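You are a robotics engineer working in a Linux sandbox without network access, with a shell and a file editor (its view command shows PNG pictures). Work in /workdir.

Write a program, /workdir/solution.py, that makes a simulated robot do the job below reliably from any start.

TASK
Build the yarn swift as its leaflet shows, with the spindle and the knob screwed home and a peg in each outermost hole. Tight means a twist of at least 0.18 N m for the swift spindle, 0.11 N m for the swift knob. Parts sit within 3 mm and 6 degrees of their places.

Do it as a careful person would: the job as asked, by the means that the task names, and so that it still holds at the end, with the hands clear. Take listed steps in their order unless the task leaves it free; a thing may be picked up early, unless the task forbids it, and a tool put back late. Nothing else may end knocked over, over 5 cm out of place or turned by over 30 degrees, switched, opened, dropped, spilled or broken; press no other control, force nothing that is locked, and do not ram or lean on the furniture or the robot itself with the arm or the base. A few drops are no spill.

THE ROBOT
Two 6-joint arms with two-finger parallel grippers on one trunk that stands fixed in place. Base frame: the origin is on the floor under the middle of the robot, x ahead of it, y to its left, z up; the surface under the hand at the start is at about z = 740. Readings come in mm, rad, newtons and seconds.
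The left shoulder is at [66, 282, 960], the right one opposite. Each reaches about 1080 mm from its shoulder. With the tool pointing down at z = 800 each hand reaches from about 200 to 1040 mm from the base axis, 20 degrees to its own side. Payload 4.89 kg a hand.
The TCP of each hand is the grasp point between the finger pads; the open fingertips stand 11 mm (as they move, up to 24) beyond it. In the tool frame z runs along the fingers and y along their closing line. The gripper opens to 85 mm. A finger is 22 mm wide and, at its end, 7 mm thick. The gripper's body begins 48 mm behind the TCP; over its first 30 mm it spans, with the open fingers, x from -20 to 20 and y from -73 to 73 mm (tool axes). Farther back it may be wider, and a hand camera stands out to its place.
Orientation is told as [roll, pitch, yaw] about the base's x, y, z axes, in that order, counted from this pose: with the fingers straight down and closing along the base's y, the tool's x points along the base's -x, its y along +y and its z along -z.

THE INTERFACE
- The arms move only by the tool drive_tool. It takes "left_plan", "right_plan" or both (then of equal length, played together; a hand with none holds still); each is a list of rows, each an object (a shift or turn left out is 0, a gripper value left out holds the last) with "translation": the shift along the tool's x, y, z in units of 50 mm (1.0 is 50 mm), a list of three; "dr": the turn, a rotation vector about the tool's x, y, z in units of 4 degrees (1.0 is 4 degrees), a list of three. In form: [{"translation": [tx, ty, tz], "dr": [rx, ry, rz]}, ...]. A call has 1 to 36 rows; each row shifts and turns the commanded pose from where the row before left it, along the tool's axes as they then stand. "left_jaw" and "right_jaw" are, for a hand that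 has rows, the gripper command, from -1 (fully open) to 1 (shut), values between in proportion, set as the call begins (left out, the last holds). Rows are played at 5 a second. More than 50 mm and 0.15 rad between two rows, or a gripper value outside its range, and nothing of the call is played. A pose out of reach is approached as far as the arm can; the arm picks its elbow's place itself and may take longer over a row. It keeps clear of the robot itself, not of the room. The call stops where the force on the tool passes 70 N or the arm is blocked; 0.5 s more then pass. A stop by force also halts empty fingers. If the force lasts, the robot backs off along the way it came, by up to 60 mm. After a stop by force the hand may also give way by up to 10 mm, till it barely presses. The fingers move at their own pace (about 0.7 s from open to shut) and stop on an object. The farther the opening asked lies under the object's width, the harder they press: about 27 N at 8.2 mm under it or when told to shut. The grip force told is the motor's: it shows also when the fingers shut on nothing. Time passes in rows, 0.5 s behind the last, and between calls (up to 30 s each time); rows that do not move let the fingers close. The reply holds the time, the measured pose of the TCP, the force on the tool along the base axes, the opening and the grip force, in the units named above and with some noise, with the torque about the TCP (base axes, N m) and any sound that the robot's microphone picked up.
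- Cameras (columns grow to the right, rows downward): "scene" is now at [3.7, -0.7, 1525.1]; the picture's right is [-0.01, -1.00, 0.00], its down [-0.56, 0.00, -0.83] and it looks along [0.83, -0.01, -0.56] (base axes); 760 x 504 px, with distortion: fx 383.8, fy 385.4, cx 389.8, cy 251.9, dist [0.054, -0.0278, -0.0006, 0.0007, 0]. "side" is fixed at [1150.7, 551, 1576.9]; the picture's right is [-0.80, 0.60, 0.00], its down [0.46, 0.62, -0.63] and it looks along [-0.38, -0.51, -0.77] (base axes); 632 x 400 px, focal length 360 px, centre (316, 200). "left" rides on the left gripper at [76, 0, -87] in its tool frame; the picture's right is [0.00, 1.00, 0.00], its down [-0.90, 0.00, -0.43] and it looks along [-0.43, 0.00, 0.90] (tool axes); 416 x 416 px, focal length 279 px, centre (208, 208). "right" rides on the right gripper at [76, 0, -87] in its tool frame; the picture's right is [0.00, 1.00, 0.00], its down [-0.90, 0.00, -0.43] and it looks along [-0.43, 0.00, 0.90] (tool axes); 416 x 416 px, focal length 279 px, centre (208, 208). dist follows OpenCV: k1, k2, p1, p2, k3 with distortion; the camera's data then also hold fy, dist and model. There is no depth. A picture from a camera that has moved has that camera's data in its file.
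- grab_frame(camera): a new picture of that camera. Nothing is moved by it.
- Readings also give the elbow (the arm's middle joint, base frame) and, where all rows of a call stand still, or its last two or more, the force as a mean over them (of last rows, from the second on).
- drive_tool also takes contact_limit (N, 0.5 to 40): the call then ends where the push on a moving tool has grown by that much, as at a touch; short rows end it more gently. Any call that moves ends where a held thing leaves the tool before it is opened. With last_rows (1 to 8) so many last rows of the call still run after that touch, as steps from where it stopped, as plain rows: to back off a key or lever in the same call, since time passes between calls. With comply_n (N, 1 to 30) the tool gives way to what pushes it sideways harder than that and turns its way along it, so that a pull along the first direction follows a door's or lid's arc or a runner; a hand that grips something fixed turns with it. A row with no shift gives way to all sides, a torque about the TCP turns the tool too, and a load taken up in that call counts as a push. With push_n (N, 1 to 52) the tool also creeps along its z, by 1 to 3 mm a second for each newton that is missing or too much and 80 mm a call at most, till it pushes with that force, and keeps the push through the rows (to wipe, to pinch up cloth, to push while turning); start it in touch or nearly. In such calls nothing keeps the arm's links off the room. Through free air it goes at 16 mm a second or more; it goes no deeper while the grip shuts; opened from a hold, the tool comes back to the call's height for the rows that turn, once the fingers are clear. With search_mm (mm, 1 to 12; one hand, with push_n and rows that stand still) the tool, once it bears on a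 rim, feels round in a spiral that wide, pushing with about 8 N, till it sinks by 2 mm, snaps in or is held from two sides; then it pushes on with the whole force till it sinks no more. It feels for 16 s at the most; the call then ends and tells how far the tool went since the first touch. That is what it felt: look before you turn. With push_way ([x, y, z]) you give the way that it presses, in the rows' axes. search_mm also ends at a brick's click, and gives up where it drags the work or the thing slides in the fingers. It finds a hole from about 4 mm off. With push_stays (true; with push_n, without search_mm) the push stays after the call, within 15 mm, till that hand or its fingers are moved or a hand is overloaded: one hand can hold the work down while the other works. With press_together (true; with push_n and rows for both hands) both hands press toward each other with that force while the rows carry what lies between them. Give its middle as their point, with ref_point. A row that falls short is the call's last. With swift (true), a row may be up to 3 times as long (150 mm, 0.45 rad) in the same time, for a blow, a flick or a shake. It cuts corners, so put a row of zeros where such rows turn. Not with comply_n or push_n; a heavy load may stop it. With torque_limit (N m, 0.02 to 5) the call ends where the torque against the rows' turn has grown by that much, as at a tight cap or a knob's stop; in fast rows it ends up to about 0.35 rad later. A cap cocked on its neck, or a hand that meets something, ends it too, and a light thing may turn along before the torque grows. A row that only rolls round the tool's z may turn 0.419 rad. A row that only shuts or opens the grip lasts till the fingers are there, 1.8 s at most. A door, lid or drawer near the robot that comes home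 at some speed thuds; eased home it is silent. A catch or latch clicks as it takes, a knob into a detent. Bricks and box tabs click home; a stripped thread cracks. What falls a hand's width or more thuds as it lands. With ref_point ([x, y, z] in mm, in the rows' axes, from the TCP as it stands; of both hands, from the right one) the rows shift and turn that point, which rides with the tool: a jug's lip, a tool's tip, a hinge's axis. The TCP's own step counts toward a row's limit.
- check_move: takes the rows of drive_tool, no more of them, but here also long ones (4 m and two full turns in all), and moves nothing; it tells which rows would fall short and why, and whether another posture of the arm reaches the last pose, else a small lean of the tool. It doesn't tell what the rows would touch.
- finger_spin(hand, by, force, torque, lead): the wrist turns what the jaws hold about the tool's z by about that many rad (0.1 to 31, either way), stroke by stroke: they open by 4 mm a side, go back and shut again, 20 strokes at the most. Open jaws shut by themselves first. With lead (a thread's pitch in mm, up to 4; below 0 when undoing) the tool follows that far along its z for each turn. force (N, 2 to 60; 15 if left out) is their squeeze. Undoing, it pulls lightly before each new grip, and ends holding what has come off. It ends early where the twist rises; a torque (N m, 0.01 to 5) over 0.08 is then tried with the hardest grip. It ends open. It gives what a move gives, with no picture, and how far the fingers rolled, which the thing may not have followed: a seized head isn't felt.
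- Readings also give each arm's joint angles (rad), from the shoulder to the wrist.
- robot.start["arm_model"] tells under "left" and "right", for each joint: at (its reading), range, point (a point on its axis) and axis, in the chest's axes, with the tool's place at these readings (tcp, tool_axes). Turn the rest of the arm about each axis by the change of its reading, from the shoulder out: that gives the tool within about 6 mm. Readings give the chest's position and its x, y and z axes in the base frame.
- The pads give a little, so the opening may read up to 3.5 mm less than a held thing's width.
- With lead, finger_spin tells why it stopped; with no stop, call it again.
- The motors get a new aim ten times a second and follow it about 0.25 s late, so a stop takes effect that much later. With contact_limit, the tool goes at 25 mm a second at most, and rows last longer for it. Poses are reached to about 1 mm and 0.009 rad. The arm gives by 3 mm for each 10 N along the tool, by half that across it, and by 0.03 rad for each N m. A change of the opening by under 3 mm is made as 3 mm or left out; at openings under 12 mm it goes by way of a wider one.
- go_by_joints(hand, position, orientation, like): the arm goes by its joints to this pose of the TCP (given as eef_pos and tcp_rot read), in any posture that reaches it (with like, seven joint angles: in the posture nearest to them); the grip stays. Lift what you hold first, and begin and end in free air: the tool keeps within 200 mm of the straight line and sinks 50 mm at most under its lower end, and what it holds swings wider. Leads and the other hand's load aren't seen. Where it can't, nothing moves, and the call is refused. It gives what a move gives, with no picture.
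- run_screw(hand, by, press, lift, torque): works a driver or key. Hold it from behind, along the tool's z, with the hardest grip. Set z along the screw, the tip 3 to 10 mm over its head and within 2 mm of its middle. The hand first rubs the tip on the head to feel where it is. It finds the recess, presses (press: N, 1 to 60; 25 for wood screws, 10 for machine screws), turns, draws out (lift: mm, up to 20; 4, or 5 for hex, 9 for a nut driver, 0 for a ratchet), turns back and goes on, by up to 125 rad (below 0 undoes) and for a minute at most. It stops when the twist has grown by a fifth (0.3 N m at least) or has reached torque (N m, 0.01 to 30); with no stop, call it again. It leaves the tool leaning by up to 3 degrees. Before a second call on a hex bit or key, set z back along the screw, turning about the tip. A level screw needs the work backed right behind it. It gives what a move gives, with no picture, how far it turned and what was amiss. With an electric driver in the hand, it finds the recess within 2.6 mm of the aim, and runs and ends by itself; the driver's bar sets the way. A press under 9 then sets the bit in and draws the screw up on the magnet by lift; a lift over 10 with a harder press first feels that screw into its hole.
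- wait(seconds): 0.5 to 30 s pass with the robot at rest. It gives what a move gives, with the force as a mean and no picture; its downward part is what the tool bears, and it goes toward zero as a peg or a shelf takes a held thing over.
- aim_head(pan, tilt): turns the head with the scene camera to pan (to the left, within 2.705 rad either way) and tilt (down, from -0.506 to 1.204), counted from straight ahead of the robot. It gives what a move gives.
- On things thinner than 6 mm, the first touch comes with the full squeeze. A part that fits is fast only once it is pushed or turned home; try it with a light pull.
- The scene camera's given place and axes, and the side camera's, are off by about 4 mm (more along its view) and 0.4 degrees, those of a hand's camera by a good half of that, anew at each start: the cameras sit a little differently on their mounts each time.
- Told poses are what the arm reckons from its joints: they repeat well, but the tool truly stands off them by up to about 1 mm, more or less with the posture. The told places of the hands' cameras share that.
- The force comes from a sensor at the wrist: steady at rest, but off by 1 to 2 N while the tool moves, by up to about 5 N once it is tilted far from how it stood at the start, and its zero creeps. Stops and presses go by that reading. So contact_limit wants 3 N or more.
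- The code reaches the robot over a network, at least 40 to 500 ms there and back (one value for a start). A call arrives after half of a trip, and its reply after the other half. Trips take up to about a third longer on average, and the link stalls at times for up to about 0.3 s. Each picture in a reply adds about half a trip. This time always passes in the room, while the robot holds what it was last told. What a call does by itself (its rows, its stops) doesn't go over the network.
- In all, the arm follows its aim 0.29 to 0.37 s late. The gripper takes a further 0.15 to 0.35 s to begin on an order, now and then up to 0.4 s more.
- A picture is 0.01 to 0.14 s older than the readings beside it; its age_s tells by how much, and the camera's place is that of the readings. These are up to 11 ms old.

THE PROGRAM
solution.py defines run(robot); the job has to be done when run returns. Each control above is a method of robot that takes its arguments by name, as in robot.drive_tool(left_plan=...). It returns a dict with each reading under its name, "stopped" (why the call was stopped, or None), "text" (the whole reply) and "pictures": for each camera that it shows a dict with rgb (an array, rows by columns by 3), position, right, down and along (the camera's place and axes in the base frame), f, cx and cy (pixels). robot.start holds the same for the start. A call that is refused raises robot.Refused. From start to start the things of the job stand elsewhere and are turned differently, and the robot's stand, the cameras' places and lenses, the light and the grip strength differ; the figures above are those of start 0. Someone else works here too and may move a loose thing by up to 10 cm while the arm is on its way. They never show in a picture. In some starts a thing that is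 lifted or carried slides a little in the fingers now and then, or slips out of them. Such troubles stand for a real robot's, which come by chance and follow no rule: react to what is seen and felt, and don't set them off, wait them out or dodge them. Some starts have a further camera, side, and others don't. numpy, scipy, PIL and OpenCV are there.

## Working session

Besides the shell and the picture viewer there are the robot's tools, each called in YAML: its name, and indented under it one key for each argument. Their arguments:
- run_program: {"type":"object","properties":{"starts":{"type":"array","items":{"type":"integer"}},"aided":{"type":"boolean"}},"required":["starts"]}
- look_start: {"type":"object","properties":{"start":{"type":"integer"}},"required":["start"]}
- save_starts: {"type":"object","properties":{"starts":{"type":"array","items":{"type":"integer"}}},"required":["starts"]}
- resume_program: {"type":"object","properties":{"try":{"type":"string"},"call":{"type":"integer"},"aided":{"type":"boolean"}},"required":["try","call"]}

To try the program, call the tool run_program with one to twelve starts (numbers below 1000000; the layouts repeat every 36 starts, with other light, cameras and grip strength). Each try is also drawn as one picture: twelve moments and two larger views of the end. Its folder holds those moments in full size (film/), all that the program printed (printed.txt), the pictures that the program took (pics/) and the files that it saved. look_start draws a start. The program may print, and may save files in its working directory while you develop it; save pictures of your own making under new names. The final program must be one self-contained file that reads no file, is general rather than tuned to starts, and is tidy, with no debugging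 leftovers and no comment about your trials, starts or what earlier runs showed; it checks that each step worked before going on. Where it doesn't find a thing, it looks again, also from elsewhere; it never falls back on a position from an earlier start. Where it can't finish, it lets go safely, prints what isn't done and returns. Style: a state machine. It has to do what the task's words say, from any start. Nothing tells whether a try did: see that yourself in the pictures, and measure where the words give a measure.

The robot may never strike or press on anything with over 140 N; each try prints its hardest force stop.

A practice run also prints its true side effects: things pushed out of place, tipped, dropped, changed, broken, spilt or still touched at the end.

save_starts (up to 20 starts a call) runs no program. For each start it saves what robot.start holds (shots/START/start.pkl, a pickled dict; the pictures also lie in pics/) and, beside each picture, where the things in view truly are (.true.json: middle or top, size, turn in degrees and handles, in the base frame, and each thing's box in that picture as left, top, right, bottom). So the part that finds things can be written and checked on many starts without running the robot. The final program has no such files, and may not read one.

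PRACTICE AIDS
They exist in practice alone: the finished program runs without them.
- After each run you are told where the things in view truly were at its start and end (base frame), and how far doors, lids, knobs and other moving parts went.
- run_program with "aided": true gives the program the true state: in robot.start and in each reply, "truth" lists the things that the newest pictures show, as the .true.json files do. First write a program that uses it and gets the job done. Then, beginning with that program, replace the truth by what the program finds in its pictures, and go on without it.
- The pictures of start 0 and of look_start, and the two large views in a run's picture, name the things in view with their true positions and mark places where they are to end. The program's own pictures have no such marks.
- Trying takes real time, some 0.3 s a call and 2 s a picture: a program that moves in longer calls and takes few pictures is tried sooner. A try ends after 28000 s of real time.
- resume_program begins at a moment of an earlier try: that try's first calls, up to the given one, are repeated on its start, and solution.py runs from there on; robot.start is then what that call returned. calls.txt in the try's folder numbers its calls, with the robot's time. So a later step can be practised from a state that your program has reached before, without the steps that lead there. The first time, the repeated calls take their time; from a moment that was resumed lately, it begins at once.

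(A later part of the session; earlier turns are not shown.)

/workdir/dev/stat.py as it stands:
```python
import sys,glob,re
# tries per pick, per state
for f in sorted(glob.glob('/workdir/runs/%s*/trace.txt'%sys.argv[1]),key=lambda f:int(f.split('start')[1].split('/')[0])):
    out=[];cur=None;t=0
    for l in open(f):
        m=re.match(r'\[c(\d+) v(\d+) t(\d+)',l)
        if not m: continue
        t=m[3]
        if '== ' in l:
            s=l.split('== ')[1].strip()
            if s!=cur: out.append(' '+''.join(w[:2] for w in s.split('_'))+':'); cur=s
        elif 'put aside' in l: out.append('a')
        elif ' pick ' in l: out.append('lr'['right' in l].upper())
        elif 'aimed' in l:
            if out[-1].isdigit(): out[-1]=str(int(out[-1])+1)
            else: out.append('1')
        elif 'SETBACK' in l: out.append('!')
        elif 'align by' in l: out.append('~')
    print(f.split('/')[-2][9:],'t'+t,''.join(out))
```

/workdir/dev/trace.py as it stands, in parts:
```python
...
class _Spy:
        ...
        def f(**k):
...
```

run_program:
  starts: [1,2,10,12,15,16,17,19,21,23,27,29]
  aided: true

```text
start 1: the program ran to its end; ended at 1396 s after 507 calls; force stops 0; side effects: none; picture: runs/022_start1/film.png
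truly, at the start (base frame, mm): swift foot middle [732.0, 108.0, 758.0], turned 179.0 degrees; cross foot middle [799.0, -175.0, 758.0], turned 2.0 degrees; nylon washer middle [705.0, 230.0, 753.0], turned -24.0 degrees; nylon washer middle [867.0, 229.0, 753.0], turned -180.0 degrees; swift arm middle [780.0, 334.0, 757.0], turned 2.0 degrees; swift arm middle [778.0, 409.0, 757.0], turned 2.0 degrees; yarn peg middle [752.0, -257.0, 806.0], turned -88.0 degrees; yarn peg middle [802.0, -255.0, 806.0], turned -88.0 degrees; yarn peg middle [851.0, -253.0, 806.0], turned -88.0 degrees; yarn peg middle [901.0, -252.0, 806.0], turned -88.0 degrees; swift spindle middle [830.0, -73.0, 764.0], turned 176.0 degrees; swift knob middle [594.0, -75.0, 755.0], turned -84.0 degrees; yarn swift project board middle [789.0, 80.0, 744.0], turned -88.0 degrees; peg holder middle [802.0, -255.0, 760.0], turned -88.0 degrees
truly, at the end (base frame, mm): swift foot middle [740.0, 60.0, 758.0], turned 165.0 degrees; cross foot middle [740.0, 60.0, 758.0], turned 76.0 degrees; nylon washer middle [740.0, 60.0, 801.0], turned -44.0 degrees; nylon washer middle [740.0, 60.0, 825.0], turned 166.0 degrees; swift arm middle [740.0, 60.0, 813.0], turned -14.0 degrees; swift arm middle [740.0, 60.0, 813.0], turned -104.0 degrees; yarn peg middle [890.0, 21.0, 856.0], turned -65.0 degrees; yarn peg middle [778.0, 210.0, 856.0], turned -60.0 degrees; yarn peg middle [701.0, -90.0, 856.0], turned -69.0 degrees; yarn peg middle [590.0, 98.0, 856.0], turned -59.0 degrees; swift spindle middle [740.0, 60.0, 796.0], turned -70.0 degrees; swift knob middle [740.0, 60.0, 841.0], turned 34.0 degrees; peg holder middle [802.0, -255.0, 760.0], turned -88.0 degrees
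Setback while trying to lay the cross foot into it: the cross foot does not sit right
The yarn swift is built.

start 2: the program ran to its end; ended at 432 s after 233 calls; force stops 0; side effects: none; picture: runs/022_start2/film.png
truly, at the start (base frame, mm): swift foot middle [815.0, 69.0, 758.0], turned 100.0 degrees; cross foot middle [843.0, -183.0, 758.0], turned -1.0 degrees; nylon washer middle [856.0, 266.0, 753.0], turned 119.0 degrees; nylon washer middle [965.0, 206.0, 753.0], turned -112.0 degrees; swift arm middle [850.0, 327.0, 757.0], turned -1.0 degrees; swift arm middle [851.0, 402.0, 757.0], turned -1.0 degrees; yarn peg middle [791.0, -262.0, 806.0], turned -91.0 degrees; yarn peg middle [841.0, -263.0, 806.0], turned -91.0 degrees; yarn peg middle [891.0, -263.0, 806.0], turned -91.0 degrees; yarn peg middle [941.0, -264.0, 806.0], turned -91.0 degrees; swift spindle middle [720.0, 26.0, 764.0], turned -24.0 degrees; swift knob middle [645.0, 8.0, 751.0], turned -107.0 degrees; peg holder middle [841.0, -263.0, 760.0], turned -91.0 degrees; yarn swift project board middle [846.0, 72.0, 744.0], turned -91.0 degrees
truly, at the end (base frame, mm): swift foot middle [838.0, 161.0, 758.0], turned 134.0 degrees; cross foot middle [891.0, -203.0, 758.0], turned -1.0 degrees; nylon washer middle [856.0, 266.0, 753.0], turned 119.0 degrees; nylon washer middle [965.0, 206.0, 753.0], turned -112.0 degrees; swift arm middle [850.0, 327.0, 757.0], turned -1.0 degrees; swift arm middle [851.0, 402.0, 757.0], turned -1.0 degrees; yarn peg middle [791.0, -262.0, 806.0], turned -91.0 degrees; yarn peg middle [841.0, -263.0, 806.0], turned -91.0 degrees; yarn peg middle [891.0, -263.0, 806.0], turned -91.0 degrees; yarn peg middle [941.0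, -264.0, 806.0], turned -91.0 degrees; swift spindle middle [726.0, 38.0, 764.0], turned 65.0 degrees; swift knob middle [645.0, 8.0, 751.0], turned -107.0 degrees
Setback while trying to lay the cross foot into it: the cross foot is not where it was
Setback while trying to lay the cross foot into it: the fingers cannot get at the cross foot
Setback while trying to lay the cross foot into it: the fingers cannot get at the cross foot
Setback while trying to lay the cross foot into it: the fingers cannot get at the cross foot
Setback while trying to lay the cross foot into it: the fingers cannot get at the cross foot
Setback while trying to lay the cross foot into it: the fingers cannot get at the cross foot
Setback while trying to lay the cross foot into it: the fingers cannot get at the cross foot
Setback while trying to lay the cross foot into it: the fingers cannot get at the cross foot
Not done: lay the cross foot into it; stand the spindle in the feet; screw the spindle home; put on the lower washer; put on the lower arm; put on the upper arm; put on the upper washer; start the knob on the spindle; screw the knob home; stand a peg in each outermost hole; check the swift.

start 10: the program ran to its end; ended at 1299 s after 450 calls; force stops 0; side effects: none; picture: runs/022_start10/film.png
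truly, at the start (base frame, mm): swift foot middle [668.0, 71.0, 758.0], turned 93.0 degrees; cross foot middle [787.0, -239.0, 758.0], turned 1.0 degrees; nylon washer middle [749.0, 409.0, 749.0], turned 95.0 degrees; nylon washer middle [934.0, -83.0, 753.0], turned -23.0 degrees; swift arm middle [808.0, 244.0, 757.0], turned -173.0 degrees; swift arm middle [781.0, 346.0, 757.0], turned 1.0 degrees; yarn peg middle [737.0, -320.0, 806.0], turned -89.0 degrees; yarn peg middle [787.0, -319.0, 806.0], turned -89.0 degrees; yarn peg middle [837.0, -319.0, 806.0], turned -89.0 degrees; yarn peg middle [887.0, -318.0, 806.0], turned -89.0 degrees; swift spindle middle [897.0, -360.0, 764.0], turned 1.0 degrees; swift knob middle [807.0, -145.0, 760.0], turned 55.0 degrees; peg holder middle [787.0, -319.0, 760.0], turned -89.0 degrees; yarn swift project board middle [784.0, 16.0, 744.0], turned -89.0 degrees
truly, at the end (base frame, mm): swift foot middle [713.0, 44.0, 758.0], turned 135.0 degrees; cross foot middle [713.0, 44.0, 758.0], turned 46.0 degrees; nylon washer middle [713.0, 44.0, 825.0], turned 53.0 degrees; nylon washer middle [714.0, 45.0, 801.0], turned -7.0 degrees; swift arm middle [713.0, 44.0, 813.0], turned 135.0 degrees; swift arm middle [713.0, 44.0, 813.0], turned 46.0 degrees; yarn peg middle [605.0, -67.0, 856.0], turned -70.0 degrees; yarn peg middle [822.0, 155.0, 856.0], turned -53.0 degrees; yarn peg middle [824.0, -64.0, 856.0], turned -44.0 degrees; yarn peg middle [603.0, 153.0, 856.0], turned -37.0 degrees; swift spindle middle [713.0, 44.0, 796.0], turned 80.0 degrees; swift knob middle [713.0, 44.0, 841.0], turned 77.0 degrees; peg holder middle [788.0, -320.0, 760.0], turned -90.0 degrees
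Setback while trying to put on the upper arm: the fingers did not get the arm right
The yarn swift is built.

start 12: the program ran to its end; ended at 1421 s after 511 calls; force stops 0; side effects: none; picture: runs/022_start12/film.png
truly, at the start (base frame, mm): swift foot middle [849.0, 114.0, 758.0], turned -89.0 degrees; cross foot middle [843.0, -140.0, 758.0], turned 0.0 degrees; nylon washer middle [681.0, 356.0, 753.0], turned 149.0 degrees; nylon washer middle [937.0, 171.0, 753.0], turned -54.0 degrees; swift arm middle [777.0, 123.0, 757.0], turned 93.0 degrees; swift arm middle [835.0, 444.0, 757.0], turned 1.0 degrees; yarn peg middle [794.0, -222.0, 806.0], turned -89.0 degrees; yarn peg middle [844.0, -221.0, 806.0], turned -89.0 degrees; yarn peg middle [894.0, -220.0, 806.0], turned -89.0 degrees; yarn peg middle [944.0, -219.0, 806.0], turned -89.0 degrees; swift spindle middle [743.0, -166.0, 782.0], turned 35.0 degrees; swift knob middle [638.0, -147.0, 755.0], turned 81.0 degrees; peg holder middle [844.0, -221.0, 760.0], turned -89.0 degrees; yarn swift project board middle [839.0, 114.0, 744.0], turned -89.0 degrees
truly, at the end (base frame, mm): swift foot middle [771.0, 134.0, 758.0], turned -135.0 degrees; cross foot middle [770.0, 134.0, 758.0], turned -45.0 degrees; nylon washer middle [770.0, 134.0, 825.0], turned 131.0 degrees; nylon washer middle [771.0, 133.0, 801.0], turned -60.0 degrees; swift arm middle [771.0, 134.0, 813.0], turned -135.0 degrees; swift arm middle [770.0, 135.0, 813.0], turned -45.0 degrees; yarn peg middle [881.0, 243.0, 856.0], turned -52.0 degrees; yarn peg middle [661.0, 245.0, 855.0], turned -60.0 degrees; yarn peg middle [879.0, 24.0, 857.0], turned -76.0 degrees; yarn peg middle [660.0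, 25.0, 856.0], turned -93.0 degrees; swift spindle middle [771.0, 134.0, 796.0], turned -153.0 degrees; swift knob middle [771.0, 134.0, 841.0], turned -172.0 degrees
Setback while trying to stand a peg in each outermost hole: the peg slipped out of the fingers
The yarn swift is built.

start 15: the program ran to its end; ended at 1607 s after 590 calls; force stops 0; side effects: none; picture: runs/022_start15/film.png
truly, at the start (base frame, mm): swift foot middle [784.0, 127.0, 758.0], turned 172.0 degrees; cross foot middle [850.0, -188.0, 758.0], turned 0.0 degrees; nylon washer middle [659.0, 55.0, 750.0], turned -13.0 degrees; nylon washer middle [953.0, 17.0, 753.0], turned 76.0 degrees; swift arm middle [816.0, 315.0, 757.0], turned 175.0 degrees; swift arm middle [847.0, 397.0, 757.0], turned 0.0 degrees; yarn peg middle [801.0, -268.0, 806.0], turned -90.0 degrees; yarn peg middle [851.0, -268.0, 806.0], turned -90.0 degrees; yarn peg middle [901.0, -267.0, 806.0], turned -90.0 degrees; yarn peg middle [951.0, -267.0, 806.0], turned -90.0 degrees; swift spindle middle [923.0, -331.0, 754.0], turned -79.0 degrees; swift knob middle [744.0, 17.0, 760.0], turned -116.0 degrees; peg holder middle [851.0, -268.0, 760.0], turned -90.0 degrees; yarn swift project board middle [849.0, 67.0, 744.0], turned -90.0 degrees
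truly, at the end (base frame, mm): swift foot middle [809.0, 128.0, 758.0], turned 180.0 degrees; cross foot middle [810.0, 127.0, 758.0], turned 89.0 degrees; nylon washer middle [810.0, 128.0, 801.0], turned 39.0 degrees; nylon washer middle [809.0, 128.0, 825.0], turned 84.0 degrees; swift arm middle [809.0, 128.0, 813.0], turned 179.0 degrees; swift arm middle [809.0, 128.0, 813.0], turned -91.0 degrees; yarn peg middle [811.0, 283.0, 856.0], turned -97.0 degrees; yarn peg middle [654.0, 129.0, 856.0], turned -53.0 degrees; yarn peg middle [964.0, 126.0, 856.0], turned -72.0 degrees; yarn peg middle [807.0, -27.0, 856.0], turned -68.0 degrees; swift spindle middle [809.0, 128.0, 796.0], turned 98.0 degrees; swift knob middle [809.0, 128.0, 841.0], turned -129.0 degrees
Setback while trying to put on the lower arm: the arm slipped out of the fingers
Setback while trying to put on the lower arm: the arm is not where it was
Setback while trying to stand a peg in each outermost hole: the peg slipped out of the fingers
The yarn swift is built.

start 16: the program ran to its end; ended at 1285 s after 470 calls; force stops 0; side effects: none; picture: runs/022_start16/film.png
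truly, at the start (base frame, mm): swift foot middle [859.0, 106.0, 758.0], turned -174.0 degrees; cross foot middle [833.0, -106.0, 758.0], turned 0.0 degrees; nylon washer middle [679.0, 225.0, 753.0], turned 150.0 degrees; nylon washer middle [884.0, 216.0, 753.0], turned -103.0 degrees; swift arm middle [836.0, 404.0, 757.0], turned 0.0 degrees; swift arm middle [836.0, 479.0, 757.0], turned 0.0 degrees; yarn peg middle [782.0, -186.0, 806.0], turned -90.0 degrees; yarn peg middle [832.0, -186.0, 806.0], turned -90.0 degrees; yarn peg middle [882.0, -186.0, 806.0], turned -90.0 degrees; yarn peg middle [932.0, -187.0, 806.0], turned -90.0 degrees; swift spindle middle [725.0, -56.0, 767.0], turned 93.0 degrees; swift knob middle [810.0, 25.0, 760.0], turned -62.0 degrees; yarn swift project board middle [835.0, 149.0, 744.0], turned -90.0 degrees
truly, at the end (base frame, mm): swift foot middle [777.0, 222.0, 758.0], turned -135.0 degrees; cross foot middle [777.0, 222.0, 758.0], turned -45.0 degrees; nylon washer middle [777.0, 221.0, 801.0], turned 143.0 degrees; nylon washer middle [777.0, 222.0, 825.0], turned -100.0 degrees; swift arm middle [777.0, 222.0, 813.0], turned 45.0 degrees; swift arm middle [777.0, 222.0, 813.0], turned -46.0 degrees; yarn peg middle [888.0, 331.0, 856.0], turned -53.0 degrees; yarn peg middle [669.0, 333.0, 856.0], turned -61.0 degrees; yarn peg middle [886.0, 112.0, 856.0], turned -72.0 degrees; yarn peg middle [667.0, 113.0, 856.0], turned -66.0 degrees; swift spindle middle [777.0, 222.0, 796.0], turned -11.0 degrees; swift knob middle [777.0, 222.0, 841.0], turned -51.0 degrees
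The yarn swift is built.

start 17: the program ran to its end; ended at 1160 s after 421 calls; force stops 0; side effects: none; picture: runs/022_start17/film.png
truly, at the start (base frame, mm): swift foot middle [803.0, 49.0, 758.0], turned 116.0 degrees; cross foot middle [791.0, -258.0, 758.0], turned 0.0 degrees; nylon washer middle [658.0, 127.0, 753.0], turned 178.0 degrees; nylon washer middle [942.0, -58.0, 753.0], turned -102.0 degrees; swift arm middle [802.0, 267.0, 757.0], turned -175.0 degrees; swift arm middle [792.0, 327.0, 757.0], turned 0.0 degrees; yarn peg middle [741.0, -338.0, 806.0], turned -90.0 degrees; yarn peg middle [791.0, -338.0, 806.0], turned -90.0 degrees; yarn peg middle [841.0, -338.0, 806.0], turned -90.0 degrees; yarn peg middle [891.0, -338.0, 806.0], turned -90.0 degrees; swift spindle middle [681.0, -103.0, 764.0], turned 62.0 degrees; swift knob middle [600.0, -39.0, 752.0], turned -99.0 degrees; peg holder middle [791.0, -338.0, 760.0], turned -90.0 degrees; yarn swift project board middle [792.0, -3.0, 744.0], turned -90.0 degrees
truly, at the end (base frame, mm): swift foot middle [750.0, 76.0, 758.0], turned 105.0 degrees; cross foot middle [750.0, 76.0, 758.0], turned 15.0 degrees; nylon washer middle [751.0, 76.0, 801.0], turned 177.0 degrees; nylon washer middle [750.0, 76.0, 825.0], turned -93.0 degrees; swift arm middle [750.0, 76.0, 813.0], turned 105.0 degrees; swift arm middle [750.0, 76.0, 813.0], turned 15.0 degrees; yarn peg middle [600.0, 36.0, 856.0], turned -62.0 degrees; yarn peg middle [711.0, 226.0, 856.0], turned -55.0 degrees; yarn peg middle [790.0, -74.0, 856.0], turned -76.0 degrees; yarn peg middle [900.0, 115.0, 856.0], turned -56.0 degrees; swift spindle middle [750.0, 76.0, 796.0], turned 77.0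 degrees; swift knob middle [750.0, 76.0, 841.0], turned 146.0 degrees; peg holder middle [791.0, -338.0, 760.0], turned -90.0 degrees
The yarn swift is built.

start 19: the program ran to its end; ended at 1263 s after 457 calls; force stops 0; side effects: none; picture: runs/022_start19/film.png
truly, at the start (base frame, mm): swift foot middle [603.0, -19.0, 757.0], turned -90.0 degrees; cross foot middle [784.0, -132.0, 758.0], turned -1.0 degrees; nylon washer middle [652.0, 223.0, 753.0], turned -155.0 degrees; nylon washer middle [876.0, 181.0, 753.0], turned 121.0 degrees; swift arm middle [795.0, 378.0, 757.0], turned -1.0 degrees; swift arm middle [797.0, 453.0, 757.0], turned -1.0 degrees; yarn peg middle [732.0, -211.0, 806.0], turned -91.0 degrees; yarn peg middle [782.0, -212.0, 806.0], turned -91.0 degrees; yarn peg middle [832.0, -213.0, 806.0], turned -91.0 degrees; yarn peg middle [882.0, -214.0, 806.0], turned -91.0 degrees; swift spindle middle [776.0, -75.0, 764.0], turned -96.0 degrees; swift knob middle [630.0, 153.0, 760.0], turned 96.0 degrees; peg holder middle [782.0, -212.0, 760.0], turned -91.0 degrees; yarn swift project board middle [790.0, 123.0, 744.0], turned -91.0 degrees
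truly, at the end (base frame, mm): swift foot middle [738.0, 94.0, 758.0], turned -92.0 degrees; cross foot middle [738.0, 94.0, 758.0], turned -1.0 degrees; nylon washer middle [738.0, 93.0, 801.0], turned -168.0 degrees; nylon washer middle [738.0, 94.0, 825.0], turned 111.0 degrees; swift arm middle [738.0, 94.0, 813.0], turned -91.0 degrees; swift arm middle [738.0, 94.0, 813.0], turned -1.0 degrees; yarn peg middle [741.0, 249.0, 856.0], turned -58.0 degrees; yarn peg middle [735.0, -61.0, 856.0], turned -77.0 degrees; yarn peg middle [893.0, 91.0, 856.0], turned -74.0 degrees; yarn peg middle [583.0, 96.0, 856.0], turned -73.0 degrees; swift spindle middle [738.0, 94.0, 796.0], turned -149.0 degrees; swift knob middle [738.0, 94.0, 841.0], turned 96.0 degrees; peg holder middle [782.0, -212.0, 760.0], turned -91.0 degrees
Setback while trying to lay down the swift foot: the knob is not where it was
The yarn swift is built.

start 21: the program ran to its end; ended at 1381 s after 612 calls; force stops 0; side effects: none; picture: runs/022_start21/film.png
truly, at the start (base frame, mm): swift foot middle [789.0, 121.0, 758.0], turned 171.0 degrees; cross foot middle [785.0, -85.0, 758.0], turned 0.0 degrees; nylon washer middle [666.0, 8.0, 753.0], turned -42.0 degrees; nylon washer middle [938.0, 310.0, 753.0], turned -132.0 degrees; swift arm middle [775.0, 417.0, 757.0], turned -174.0 degrees; swift arm middle [785.0, 500.0, 757.0], turned 0.0 degrees; yarn peg middle [735.0, -165.0, 806.0], turned -90.0 degrees; yarn peg middle [785.0, -165.0, 806.0], turned -90.0 degrees; yarn peg middle [835.0, -165.0, 806.0], turned -90.0 degrees; yarn peg middle [885.0, -165.0, 806.0], turned -90.0 degrees; swift spindle middle [680.0, -269.0, 755.0], turned 59.0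 degrees; swift knob middle [736.0, 262.0, 760.0], turned -38.0 degrees; yarn swift project board middle [785.0, 170.0, 744.0], turned -90.0 degrees; peg holder middle [785.0, -165.0, 760.0], turned -90.0 degrees
truly, at the end (base frame, mm): swift foot middle [738.0, 131.0, 758.0], turned -150.0 degrees; cross foot middle [737.0, 131.0, 758.0], turned -60.0 degrees; nylon washer middle [738.0, 131.0, 801.0], turned -36.0 degrees; nylon washer middle [737.0, 131.0, 825.0], turned -148.0 degrees; swift arm middle [738.0, 131.0, 813.0], turned -149.0 degrees; swift arm middle [738.0, 131.0, 813.0], turned -59.0 degrees; yarn peg middle [871.0, 210.0, 856.0], turned -67.0 degrees; yarn peg middle [659.0, 264.0, 856.0], turned -67.0 degrees; yarn peg middle [604.0, 52.0, 856.0], turned -67.0 degrees; yarn peg middle [817.0, -2.0, 856.0], turned -75.0 degrees; swift spindle middle [738.0, 131.0, 796.0], turned -7.0 degrees; swift knob middle [738.0, 131.0, 841.0], turned -37.0 degrees
Setback while trying to stand a peg in each outermost hole: the peg does not go into its place
Setback while trying to stand a peg in each outermost hole: the arm is not where it was
The yarn swift is built.

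start 23: the program ran to its end; ended at 1401 s after 481 calls; force stops 0; side effects: none; picture: runs/022_start23/film.png
truly, at the start (base frame, mm): swift foot middle [787.0, 34.0, 758.0], turned 21.0 degrees; cross foot middle [835.0, -193.0, 758.0], turned -1.0 degrees; nylon washer middle [751.0, 152.0, 753.0], turned 52.0 degrees; nylon washer middle [946.0, -14.0, 753.0], turned -159.0 degrees; swift arm middle [876.0, 341.0, 757.0], turned 177.0 degrees; swift arm middle [840.0, 392.0, 757.0], turned -1.0 degrees; yarn peg middle [784.0, -272.0, 806.0], turned -91.0 degrees; yarn peg middle [834.0, -273.0, 806.0], turned -91.0 degrees; yarn peg middle [884.0, -273.0, 806.0], turned -91.0 degrees; yarn peg middle [934.0, -274.0, 806.0], turned -91.0 degrees; swift spindle middle [816.0, -312.0, 763.0], turned -78.0 degrees; swift knob middle [803.0, -89.0, 760.0], turned 61.0 degrees; peg holder middle [834.0, -273.0, 760.0], turned -91.0 degrees; yarn swift project board middle [837.0, 62.0, 744.0], turned -91.0 degrees
truly, at the end (base frame, mm): swift foot middle [771.0, 34.0, 758.0], turned 46.0 degrees; cross foot middle [771.0, 34.0, 758.0], turned -44.0 degrees; nylon washer middle [771.0, 34.0, 801.0], turned 42.0 degrees; nylon washer middle [771.0, 34.0, 825.0], turned -158.0 degrees; swift arm middle [771.0, 34.0, 813.0], turned -133.0 degrees; swift arm middle [771.0, 34.0, 813.0], turned -44.0 degrees; yarn peg middle [877.0, 147.0, 856.0], turned -54.0 degrees; yarn peg middle [658.0, 141.0, 856.0], turned -66.0 degrees; yarn peg middle [664.0, -78.0, 856.0], turned -69.0 degrees; yarn peg middle [883.0, -72.0, 856.0], turned -75.0 degrees; swift spindle middle [771.0, 34.0, 796.0], turned 87.0 degrees; swift knob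 middle [771.0, 34.0, 841.0], turned 67.0 degrees
Setback while trying to stand a peg in each outermost hole: the arm is not where it was
The yarn swift is built.

start 27: the program ran to its end; ended at 1286 s after 490 calls; force stops 0; side effects: none; picture: runs/022_start27/film.png
truly, at the start (base frame, mm): swift foot middle [820.0, 170.0, 758.0], turned -5.0 degrees; cross foot middle [835.0, -135.0, 758.0], turned 0.0 degrees; nylon washer middle [785.0, 521.0, 744.0], turned -1.0 degrees; nylon washer middle [900.0, 66.0, 753.0], turned -44.0 degrees; swift arm middle [835.0, 375.0, 757.0], turned 0.0 degrees; swift arm middle [835.0, 450.0, 757.0], turned 0.0 degrees; yarn peg middle [785.0, -215.0, 806.0], turned -90.0 degrees; yarn peg middle [835.0, -215.0, 806.0], turned -90.0 degrees; yarn peg middle [885.0, -215.0, 806.0], turned -90.0 degrees; yarn peg middle [935.0, -215.0, 806.0], turned -90.0 degrees; swift spindle middle [708.0, -269.0, 755.0], turned 115.0 degrees; swift knob middle [706.0, 38.0, 760.0], turned 7.0 degrees; peg holder middle [835.0, -215.0, 760.0], turned -90.0 degrees
truly, at the end (base frame, mm): swift foot middle [786.0, 140.0, 758.0], turned 15.0 degrees; cross foot middle [786.0, 140.0, 758.0], turned 105.0 degrees; nylon washer middle [786.0, 140.0, 825.0], turned -34.0 degrees; nylon washer middle [787.0, 140.0, 801.0], turned -45.0 degrees; swift arm middle [786.0, 141.0, 813.0], turned 14.0 degrees; swift arm middle [786.0, 141.0, 813.0], turned -76.0 degrees; yarn peg middle [937.0, 178.0, 856.0], turned -59.0 degrees; yarn peg middle [748.0, 291.0, 856.0], turned -54.0 degrees; yarn peg middle [636.0, 104.0, 856.0], turned -69.0 degrees; yarn peg middle [825.0, -10.0, 856.0], turned -79.0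 degrees; swift spindle middle [786.0, 140.0, 796.0], turned 73.0 degrees; swift knob middle [786.0, 140.0, 841.0], turned 5.0 degrees
Setback while trying to put on the upper washer: the washer slipped out of the fingers
The yarn swift is built.

start 29: the program ran to its end; ended at 1851 s after 845 calls; force stops 0; side effects: none; picture: runs/022_start29/film.png
truly, at the start (base frame, mm): swift foot middle [813.0, 190.0, 758.0], turned -84.0 degrees; cross foot middle [790.0, -74.0, 758.0], turned 0.0 degrees; nylon washer middle [813.0, 563.0, 752.0], turned 74.0 degrees; nylon washer middle [894.0, 66.0, 753.0], turned -147.0 degrees; swift arm middle [717.0, 260.0, 757.0], turned 97.0 degrees; swift arm middle [792.0, 511.0, 757.0], turned 0.0 degrees; yarn peg middle [740.0, -154.0, 806.0], turned -90.0 degrees; yarn peg middle [790.0, -154.0, 806.0], turned -90.0 degrees; yarn peg middle [840.0, -155.0, 806.0], turned -90.0 degrees; yarn peg middle [890.0, -155.0, 806.0], turned -90.0 degrees; swift spindle middle [628.0, 139.0, 764.0], turned -167.0 degrees; swift knob middle [612.0, -72.0, 760.0], turned -63.0 degrees; peg holder middle [790.0, -154.0, 760.0], turned -90.0 degrees; yarn swift project board middle [791.0, 181.0, 744.0], turned -90.0 degrees
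truly, at the end (base frame, mm): swift foot middle [742.0, 232.0, 758.0], turned -90.0 degrees; cross foot middle [741.0, 233.0, 758.0], turned 0.0 degrees; nylon washer middle [749.0, 383.0, 753.0], turned 105.0 degrees; nylon washer middle [742.0, 233.0, 801.0], turned -145.0 degrees; swift arm middle [742.0, 233.0, 813.0], turned 90.0 degrees; swift arm middle [742.0, 233.0, 813.0], turned 0.0 degrees; yarn peg middle [740.0, -154.0, 806.0], turned -90.0 degrees; yarn peg middle [790.0, -154.0, 806.0], turned -90.0 degrees; yarn peg middle [840.0, -154.0, 806.0], turned -90.0 degrees; yarn peg middle [890.0, -155.0, 806.0], turned -90.0 degrees; swift spindle middle [742.0, 232.0, 796.0], turned -173.0 degrees; swift knob middle [790.0, 1.0, 760.0], turned -49.0 degrees; yarn swift project board middle [791.0, 181.0, 744.0], turned -90.0 degrees
Setback while trying to lay the cross foot into it: the cross foot does not sit right
Setback while trying to put on the upper washer: the washer slipped out of the fingers
Setback while trying to put on the upper washer: the washer could not be made out
Setback while trying to put on the upper washer: the washer could not be made out
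Setback while trying to put on the upper washer: the washer could not be made out
Setback while trying to put on the upper washer: the washer could not be made out
Setback while trying to put on the upper washer: the washer could not be made out
Setback while trying to put on the upper washer: the washer could not be made out
CRASH b_frame(camera=hand.name)
  File "solution.py", line 2274, in f
    if _SIM[0] > LIMIT: raise TimeoutError('dev limit')
                        ^^^^^^^^^^^^^^^^^^^^^^^^^^^^^^^
TimeoutError: dev limit
```

```bash
cd /workdir
cat > dev/f.sh <<'E'
#!/bin/bash
# f.sh RUN PATTERN N [width] [before]
grep -v "aimed\|lower to" /workdir/runs/$1/trace.txt | grep -m1 -B${5:-0} -A$3 -- "$2" | head -$(($3+1+${5:-0})) | sed 's/ cpu[0-9]*//; s/  */ /g; s/\[ /[/g; s/truth-est/T/' | cut -c1-${4:-160}
E
chmod +x dev/f.sh; python dev/stat.py 022; echo 29; dev/f.sh 022_start29 "washer slipped" 14 190 4; echo 21; dev/f.sh 022_start21 "peg does not go" 16 150 26 | grep -v "came down"; echo 23;  dev/f.sh 022_start23 "arm is not where" 3 150 6
```

```text
1 t1396  SU: CHSI: FO:aL1L1 CRFO:R1!L1 SP:L1 TISP: LOWA:L1 LOAR:L1 UPAR:L1 UPWA:L1 KN:L1 TIKN: PE:~R2R3~R1R1 IN:
2 t432  SU: CHSI: FO:L1 CRFO:R!a!a!a!a!a!a!a!
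10 t1299  SU: CHSI: FO:L1 CRFO:R1 SP:aR1R1 TISP: LOWA:R1 LOAR:L1 UPAR:L!L1 UPWA:L1 KN:R1 TIKN: PE:R1R1R1R1 IN:
12 t1421  SU: CHSI: FO:aL1aL1L1 CRFO:aaR1R1 SP:R1 TISP: LOWA:L1 LOAR:L1 UPAR:L1 UPWA:L1 KN:L1 TIKN: PE:~L1R!R1R1~R1 IN:
15 t1607  SU: CHSI: FO:aR1L1 CRFO:R1 SP:aR1L1 TISP: LOWA:L1 LOAR:L!R!1R1L1 UPAR:L1 UPWA:R1 KN:L1 TIKN: PE:~R1L!L1R1R1 IN:
16 t1285  SU: CHSI: FO:L1 CRFO:aaL1L1 SP:R1 TISP: LOWA:L1 LOAR:L1 UPAR:L1 UPWA:L1 KN:L1 TIKN: PE:~L1R5R1R1 IN:
17 t1160  SU: CHSI: FO:L1 CRFO:R1 SP:L1 TISP: LOWA:L1 LOAR:L1 UPAR:L1 UPWA:R1 KN:L1 TIKN: PE:R3R1R1R1 IN:
19 t1263  SU: CHSI: FO:aL!aL1L1 CRFO:R1 SP:L1 TISP: LOWA:L1 LOAR:L1 UPAR:L1 UPWA:L1 KN:L1 TIKN: PE:~L1R1R1R1 IN:
21 t1381  SU: CHSI: FO:L1 CRFO:L1 SP:L1 TISP: LOWA:L1 LOAR:L1 UPAR:L1 UPWA:L1 KN:L1 TIKN: PE:R18!1R1R1R!1R5L1 IN:
23 t1401  SU: CHSI: FO:L1 CRFO:R1 SP:aR1R1 TISP: LOWA:L1 LOAR:L1 UPAR:L1 UPWA:R1 KN:R1 TIKN: PE:R1R1R1!1~R1R1 IN:
27 t1286  SU: CHSI: FO:aR1L1 CRFO:R1 SP:R1 TISP: LOWA:L1 LOAR:L1 UPAR:L1 UPWA:L!L1 KN:L1 TIKN: PE:~R1R1R4L1 IN:
29 t1851  SU: CHSI: FO:aL1aL1L1 CRFO:L1!L1 SP:L1 TISP: LOWA:L1 LOAR:L1 UPAR:L1 UPWA:L!!!!!!!
29
[c295 v92 t756] located washer [812.2 565.5 751.4] tilt27.5 yaw115.8 | T [0.8 -1.5 0.6] tilt27 yaw73.0
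[c295 v92 t756] pick washer left lean0 cost2.3 open52 grip [0. 0. 22.5] goal [741.3 234.8 825. ] tilt0.0 yaw74.7
[c301 v93 t772] picked gap 34.8
[c302 v93 t774] STOP stopped in row 11 (left hand): the held thing left the tool; the commanded pose is now the measured one
[c302 v93 t774] SETBACK the washer slipped out of the fingers
[c322 v101 t803] swift 0.74 [741.4 234.2 757.7] tilt0.0 yaw89.8 | T [-0.4 -1.2 0.3] tilt180 yaw0.0 armyaw90.0
[c322 v101 t803] survey peg [790. -155. 807.] t0; peg [740. -155. 807.] t0; peg [889. -156. 807.] t0; peg [839. -156. 807.] t0; washer [1012. 116. 755.] t48; knob [790. -0. 760.] t0
[c322 v101 t803] == UPPER_WASHER
[c345 v111 t852] swift 0.76 [741.8 234. 757.6] tilt0.0 yaw89.7 | T [-0.8 -1. 0.4] tilt180 yaw0.0 armyaw89.9
[c345 v111 t852] survey peg [790. -156. 807.] t0; peg [739. -155. 807.] t0; peg [889. -156. 807.] t0; peg [840. -156. 807.] t0; washer [1010. 115. 756.] t48; knob [789. -0. 760.] t0
[c369 v121 t900] swift 0.72 [741.6 234.4 757.7] tilt0.0 yaw89.7 | T [-0.6 -1.4 0.3] tilt180 yaw0.0 armyaw89.9
[c369 v121 t900] survey peg [790. -155. 807.] t0; peg [739. -155. 807.] t0; peg [889. -156. 807.] t0; peg [839. -156. 807.] t0; washer [1009. 90. 755.] t48; knob [789. -1. 760.] t0
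[c392 v131 t946] swift 0.74 [741.6 234.3 757.7] tilt0.0 yaw89.7 | T [-0.6 -1.3 0.3] tilt180 yaw0.0 armyaw90.0
[c392 v131 t946] survey peg [790. -155. 807.] t0; peg [739. -155. 807.] t0; peg [889. -156. 807.] t0; peg [839. -156. 807.] t0; washer [1043. 371. 755.] t33; knob [790. -1. 760.] t0
[c397 v133 t965] SETBACK the washer could not be made out
[c416 v141 t994] swift 0.74 [741.6 234.3 757.7] tilt0.0 yaw89.7 | T [-0.6 -1.3 0.3] tilt180 yaw0.0 armyaw90.0
[c416 v141 t994] survey peg [790. -155. 806.] t0; peg [739. -155. 807.] t0; peg [889. -156. 807.] t0; peg [839. -156. 807.] t0; washer [1020. 189. 754.] t44; knob [789. -1. 760.] t0
[c416 v141 t994] == UPPER_WASHER
[c440 v151 t1039] swift 0.72 [741.8 234.4 757.7] tilt0.0 yaw89.7 | T [-0.8 -1.4 0.3] tilt180 yaw0.0 armyaw90.0
21
[c295 v85 t871] pick peg right lean-8 cost0.5 open30 grip [1.7 0. 22.7] goal [812.6 -4.8 856.5] tilt0.0 yaw14.5
[c303 v86 t889] picked gap 13.5
[c308 v88 t894] grip change [-0.5 -0.1 0. ] [0.1 0.2 -0. ] score 0.72 | T [0.1 -0.2 -0. ] tilt0 yaw-80.0
[c308 v88 t894] swift 0.71 [736.9 132.1 758. ] tilt0.0 yaw-150.2 | T [0.1 -1.1 0. ] tilt0 yaw-150.0 armyaw-150.4
[c318 v90 t906] grip change [0.2 -0. -0.1] [-0. 0.2 0. ] score 0.77 | T [0.7 -0.3 0.2] tilt0 yaw-80.0
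[c318 v90 t906] swift 0.67 [736.7 132.4 758. ] tilt0.0 yaw-150.2 | T [0.3 -1.4 0. ] tilt0 yaw-150.0 armyaw-150.3
[c351 v92 t956] grip change [-0.2 -0. 0. ] [-0. -0.1 0. ] score 0.74 | T [-0.4 0.4 -0.4] tilt0 yaw-80.0
[c351 v92 t956] swift 0.65 [736.8 132.4 758. ] tilt0.0 yaw-150.2 | T [0.2 -1.4 0. ] tilt0 yaw-150.0 armyaw-149.8
[c399 v92 t1034] SETBACK the peg does not go into its place
[c402 v93 t1039] grip change [-0.1 0.1 -0.1] [-0.1 0.4 0. ] score 0.71 | T [-0.6 -0.2 0.4] tilt0 yaw-90.0
[c426 v101 t1069] swift 0.82 [736.4 130.7 758.3] tilt0.0 yaw-150.2 | T [0.6 0.3 -0.3] tilt0 yaw-150.0 armyaw-149.0
[c426 v101 t1069] survey peg [884. -165. 806.] t0; peg [785. -165. 807.] t0; peg [734. -164. 806.] t0; peg [835. -164. 807.] t0
[c426 v101 t1069] == PEGS
[c430 v103 t1077] located peg [884.6 -165. 806.5] tilt0.0 yaw-29.5 | T [0.4 -0. -0.5] tilt0 yaw-90.0
[c430 v103 t1077] pick peg right lean-8 cost0.6 open30 grip [1.7 0. 22.7] goal [816.3 -2.1 856.8] tilt0.0 yaw-14.0
[c436 v104 t1090] picked gap 13.5
[c440 v106 t1094] grip change [-0.3 -0. -0. ] [-0. 0.1 0. ] score 0.83 | T [-0.1 0.3 -0.7] tilt0 yaw-75.0
[c440 v106 t1094] swift 0.70 [736.7 131.4 758. ] tilt0.0 yaw-150.1 | T [0.3 -0.4 -0. ] tilt0 yaw-150.0 armyaw-149.1
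[c449 v108 t1111] swift 0.74 [737. 131.5 758. ] tilt0.0 yaw-150.1 | T [0. -0.5 -0. ] tilt0 yaw-150.0 armyaw-149.3
[c449 v108 t1111] height_in_seat peg 0.3 | T [0.6 -0.4 -0.5] tilt0 yaw-75.0
[c449 v108 t1111] == PEGS
[c453 v110 t1117] located peg [785. -164.5 806.5] tilt0.0 yaw-24.4 | T [-0. -0.5 -0.5] tilt0 yaw-90.0
[c453 v110 t1117] pick peg right lean-8 cost0.9 open30 grip [1.7 0. 22.7] goal [657.8 264.8 856.5] tilt0.0 yaw0.7
[c459 v111 t1126] picked gap 13.5
23
[c354 v105 t1134] picked gap 13.6
[c358 v107 t1142] grip change [1.6 -0. -0.6] [0.1 -0. -0. ] score 0.81 | T [0.9 1.1 -1.1] tilt0 yaw-67.0
[c358 v107 t1142] swift 0.00 [770.5 33.9 758. ] tilt0.0 yaw46.4 | T [0.5 0.1 0. ] tilt0 yaw46.0 armyaw46.7
[c361 v107 t1150] came down False 5.2
[c366 v109 t1155] grip change [-0.3 -0.4 0.1] [-0. 0. 0.] score 0.83 | T [1. 0.7 -0.8] tilt0 yaw-67.0
[c366 v109 t1155] swift 0.00 [770.5 33.9 758. ] tilt0.0 yaw46.4 | T [0.5 0.1 0. ] tilt0 yaw46.0 armyaw46.7
[c366 v109 t1155] SETBACK the arm is not where it was
[c369 v110 t1164] grip change [0.6 0.1 1.9] [-0.1 -1.9 0. ] score 0.88 | T [1.2 0.4 0.8] tilt0 yaw-105.0
[c392 v118 t1200] swift 0.75 [770.8 34.7 757.7] tilt0.0 yaw46.4 | T [0.2 -0.7 0.3] tilt0 yaw46.0 armyaw43.3
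[c392 v118 t1200] survey peg [786. -273. 806.] t0; peg [886. -273. 806.] t0
```

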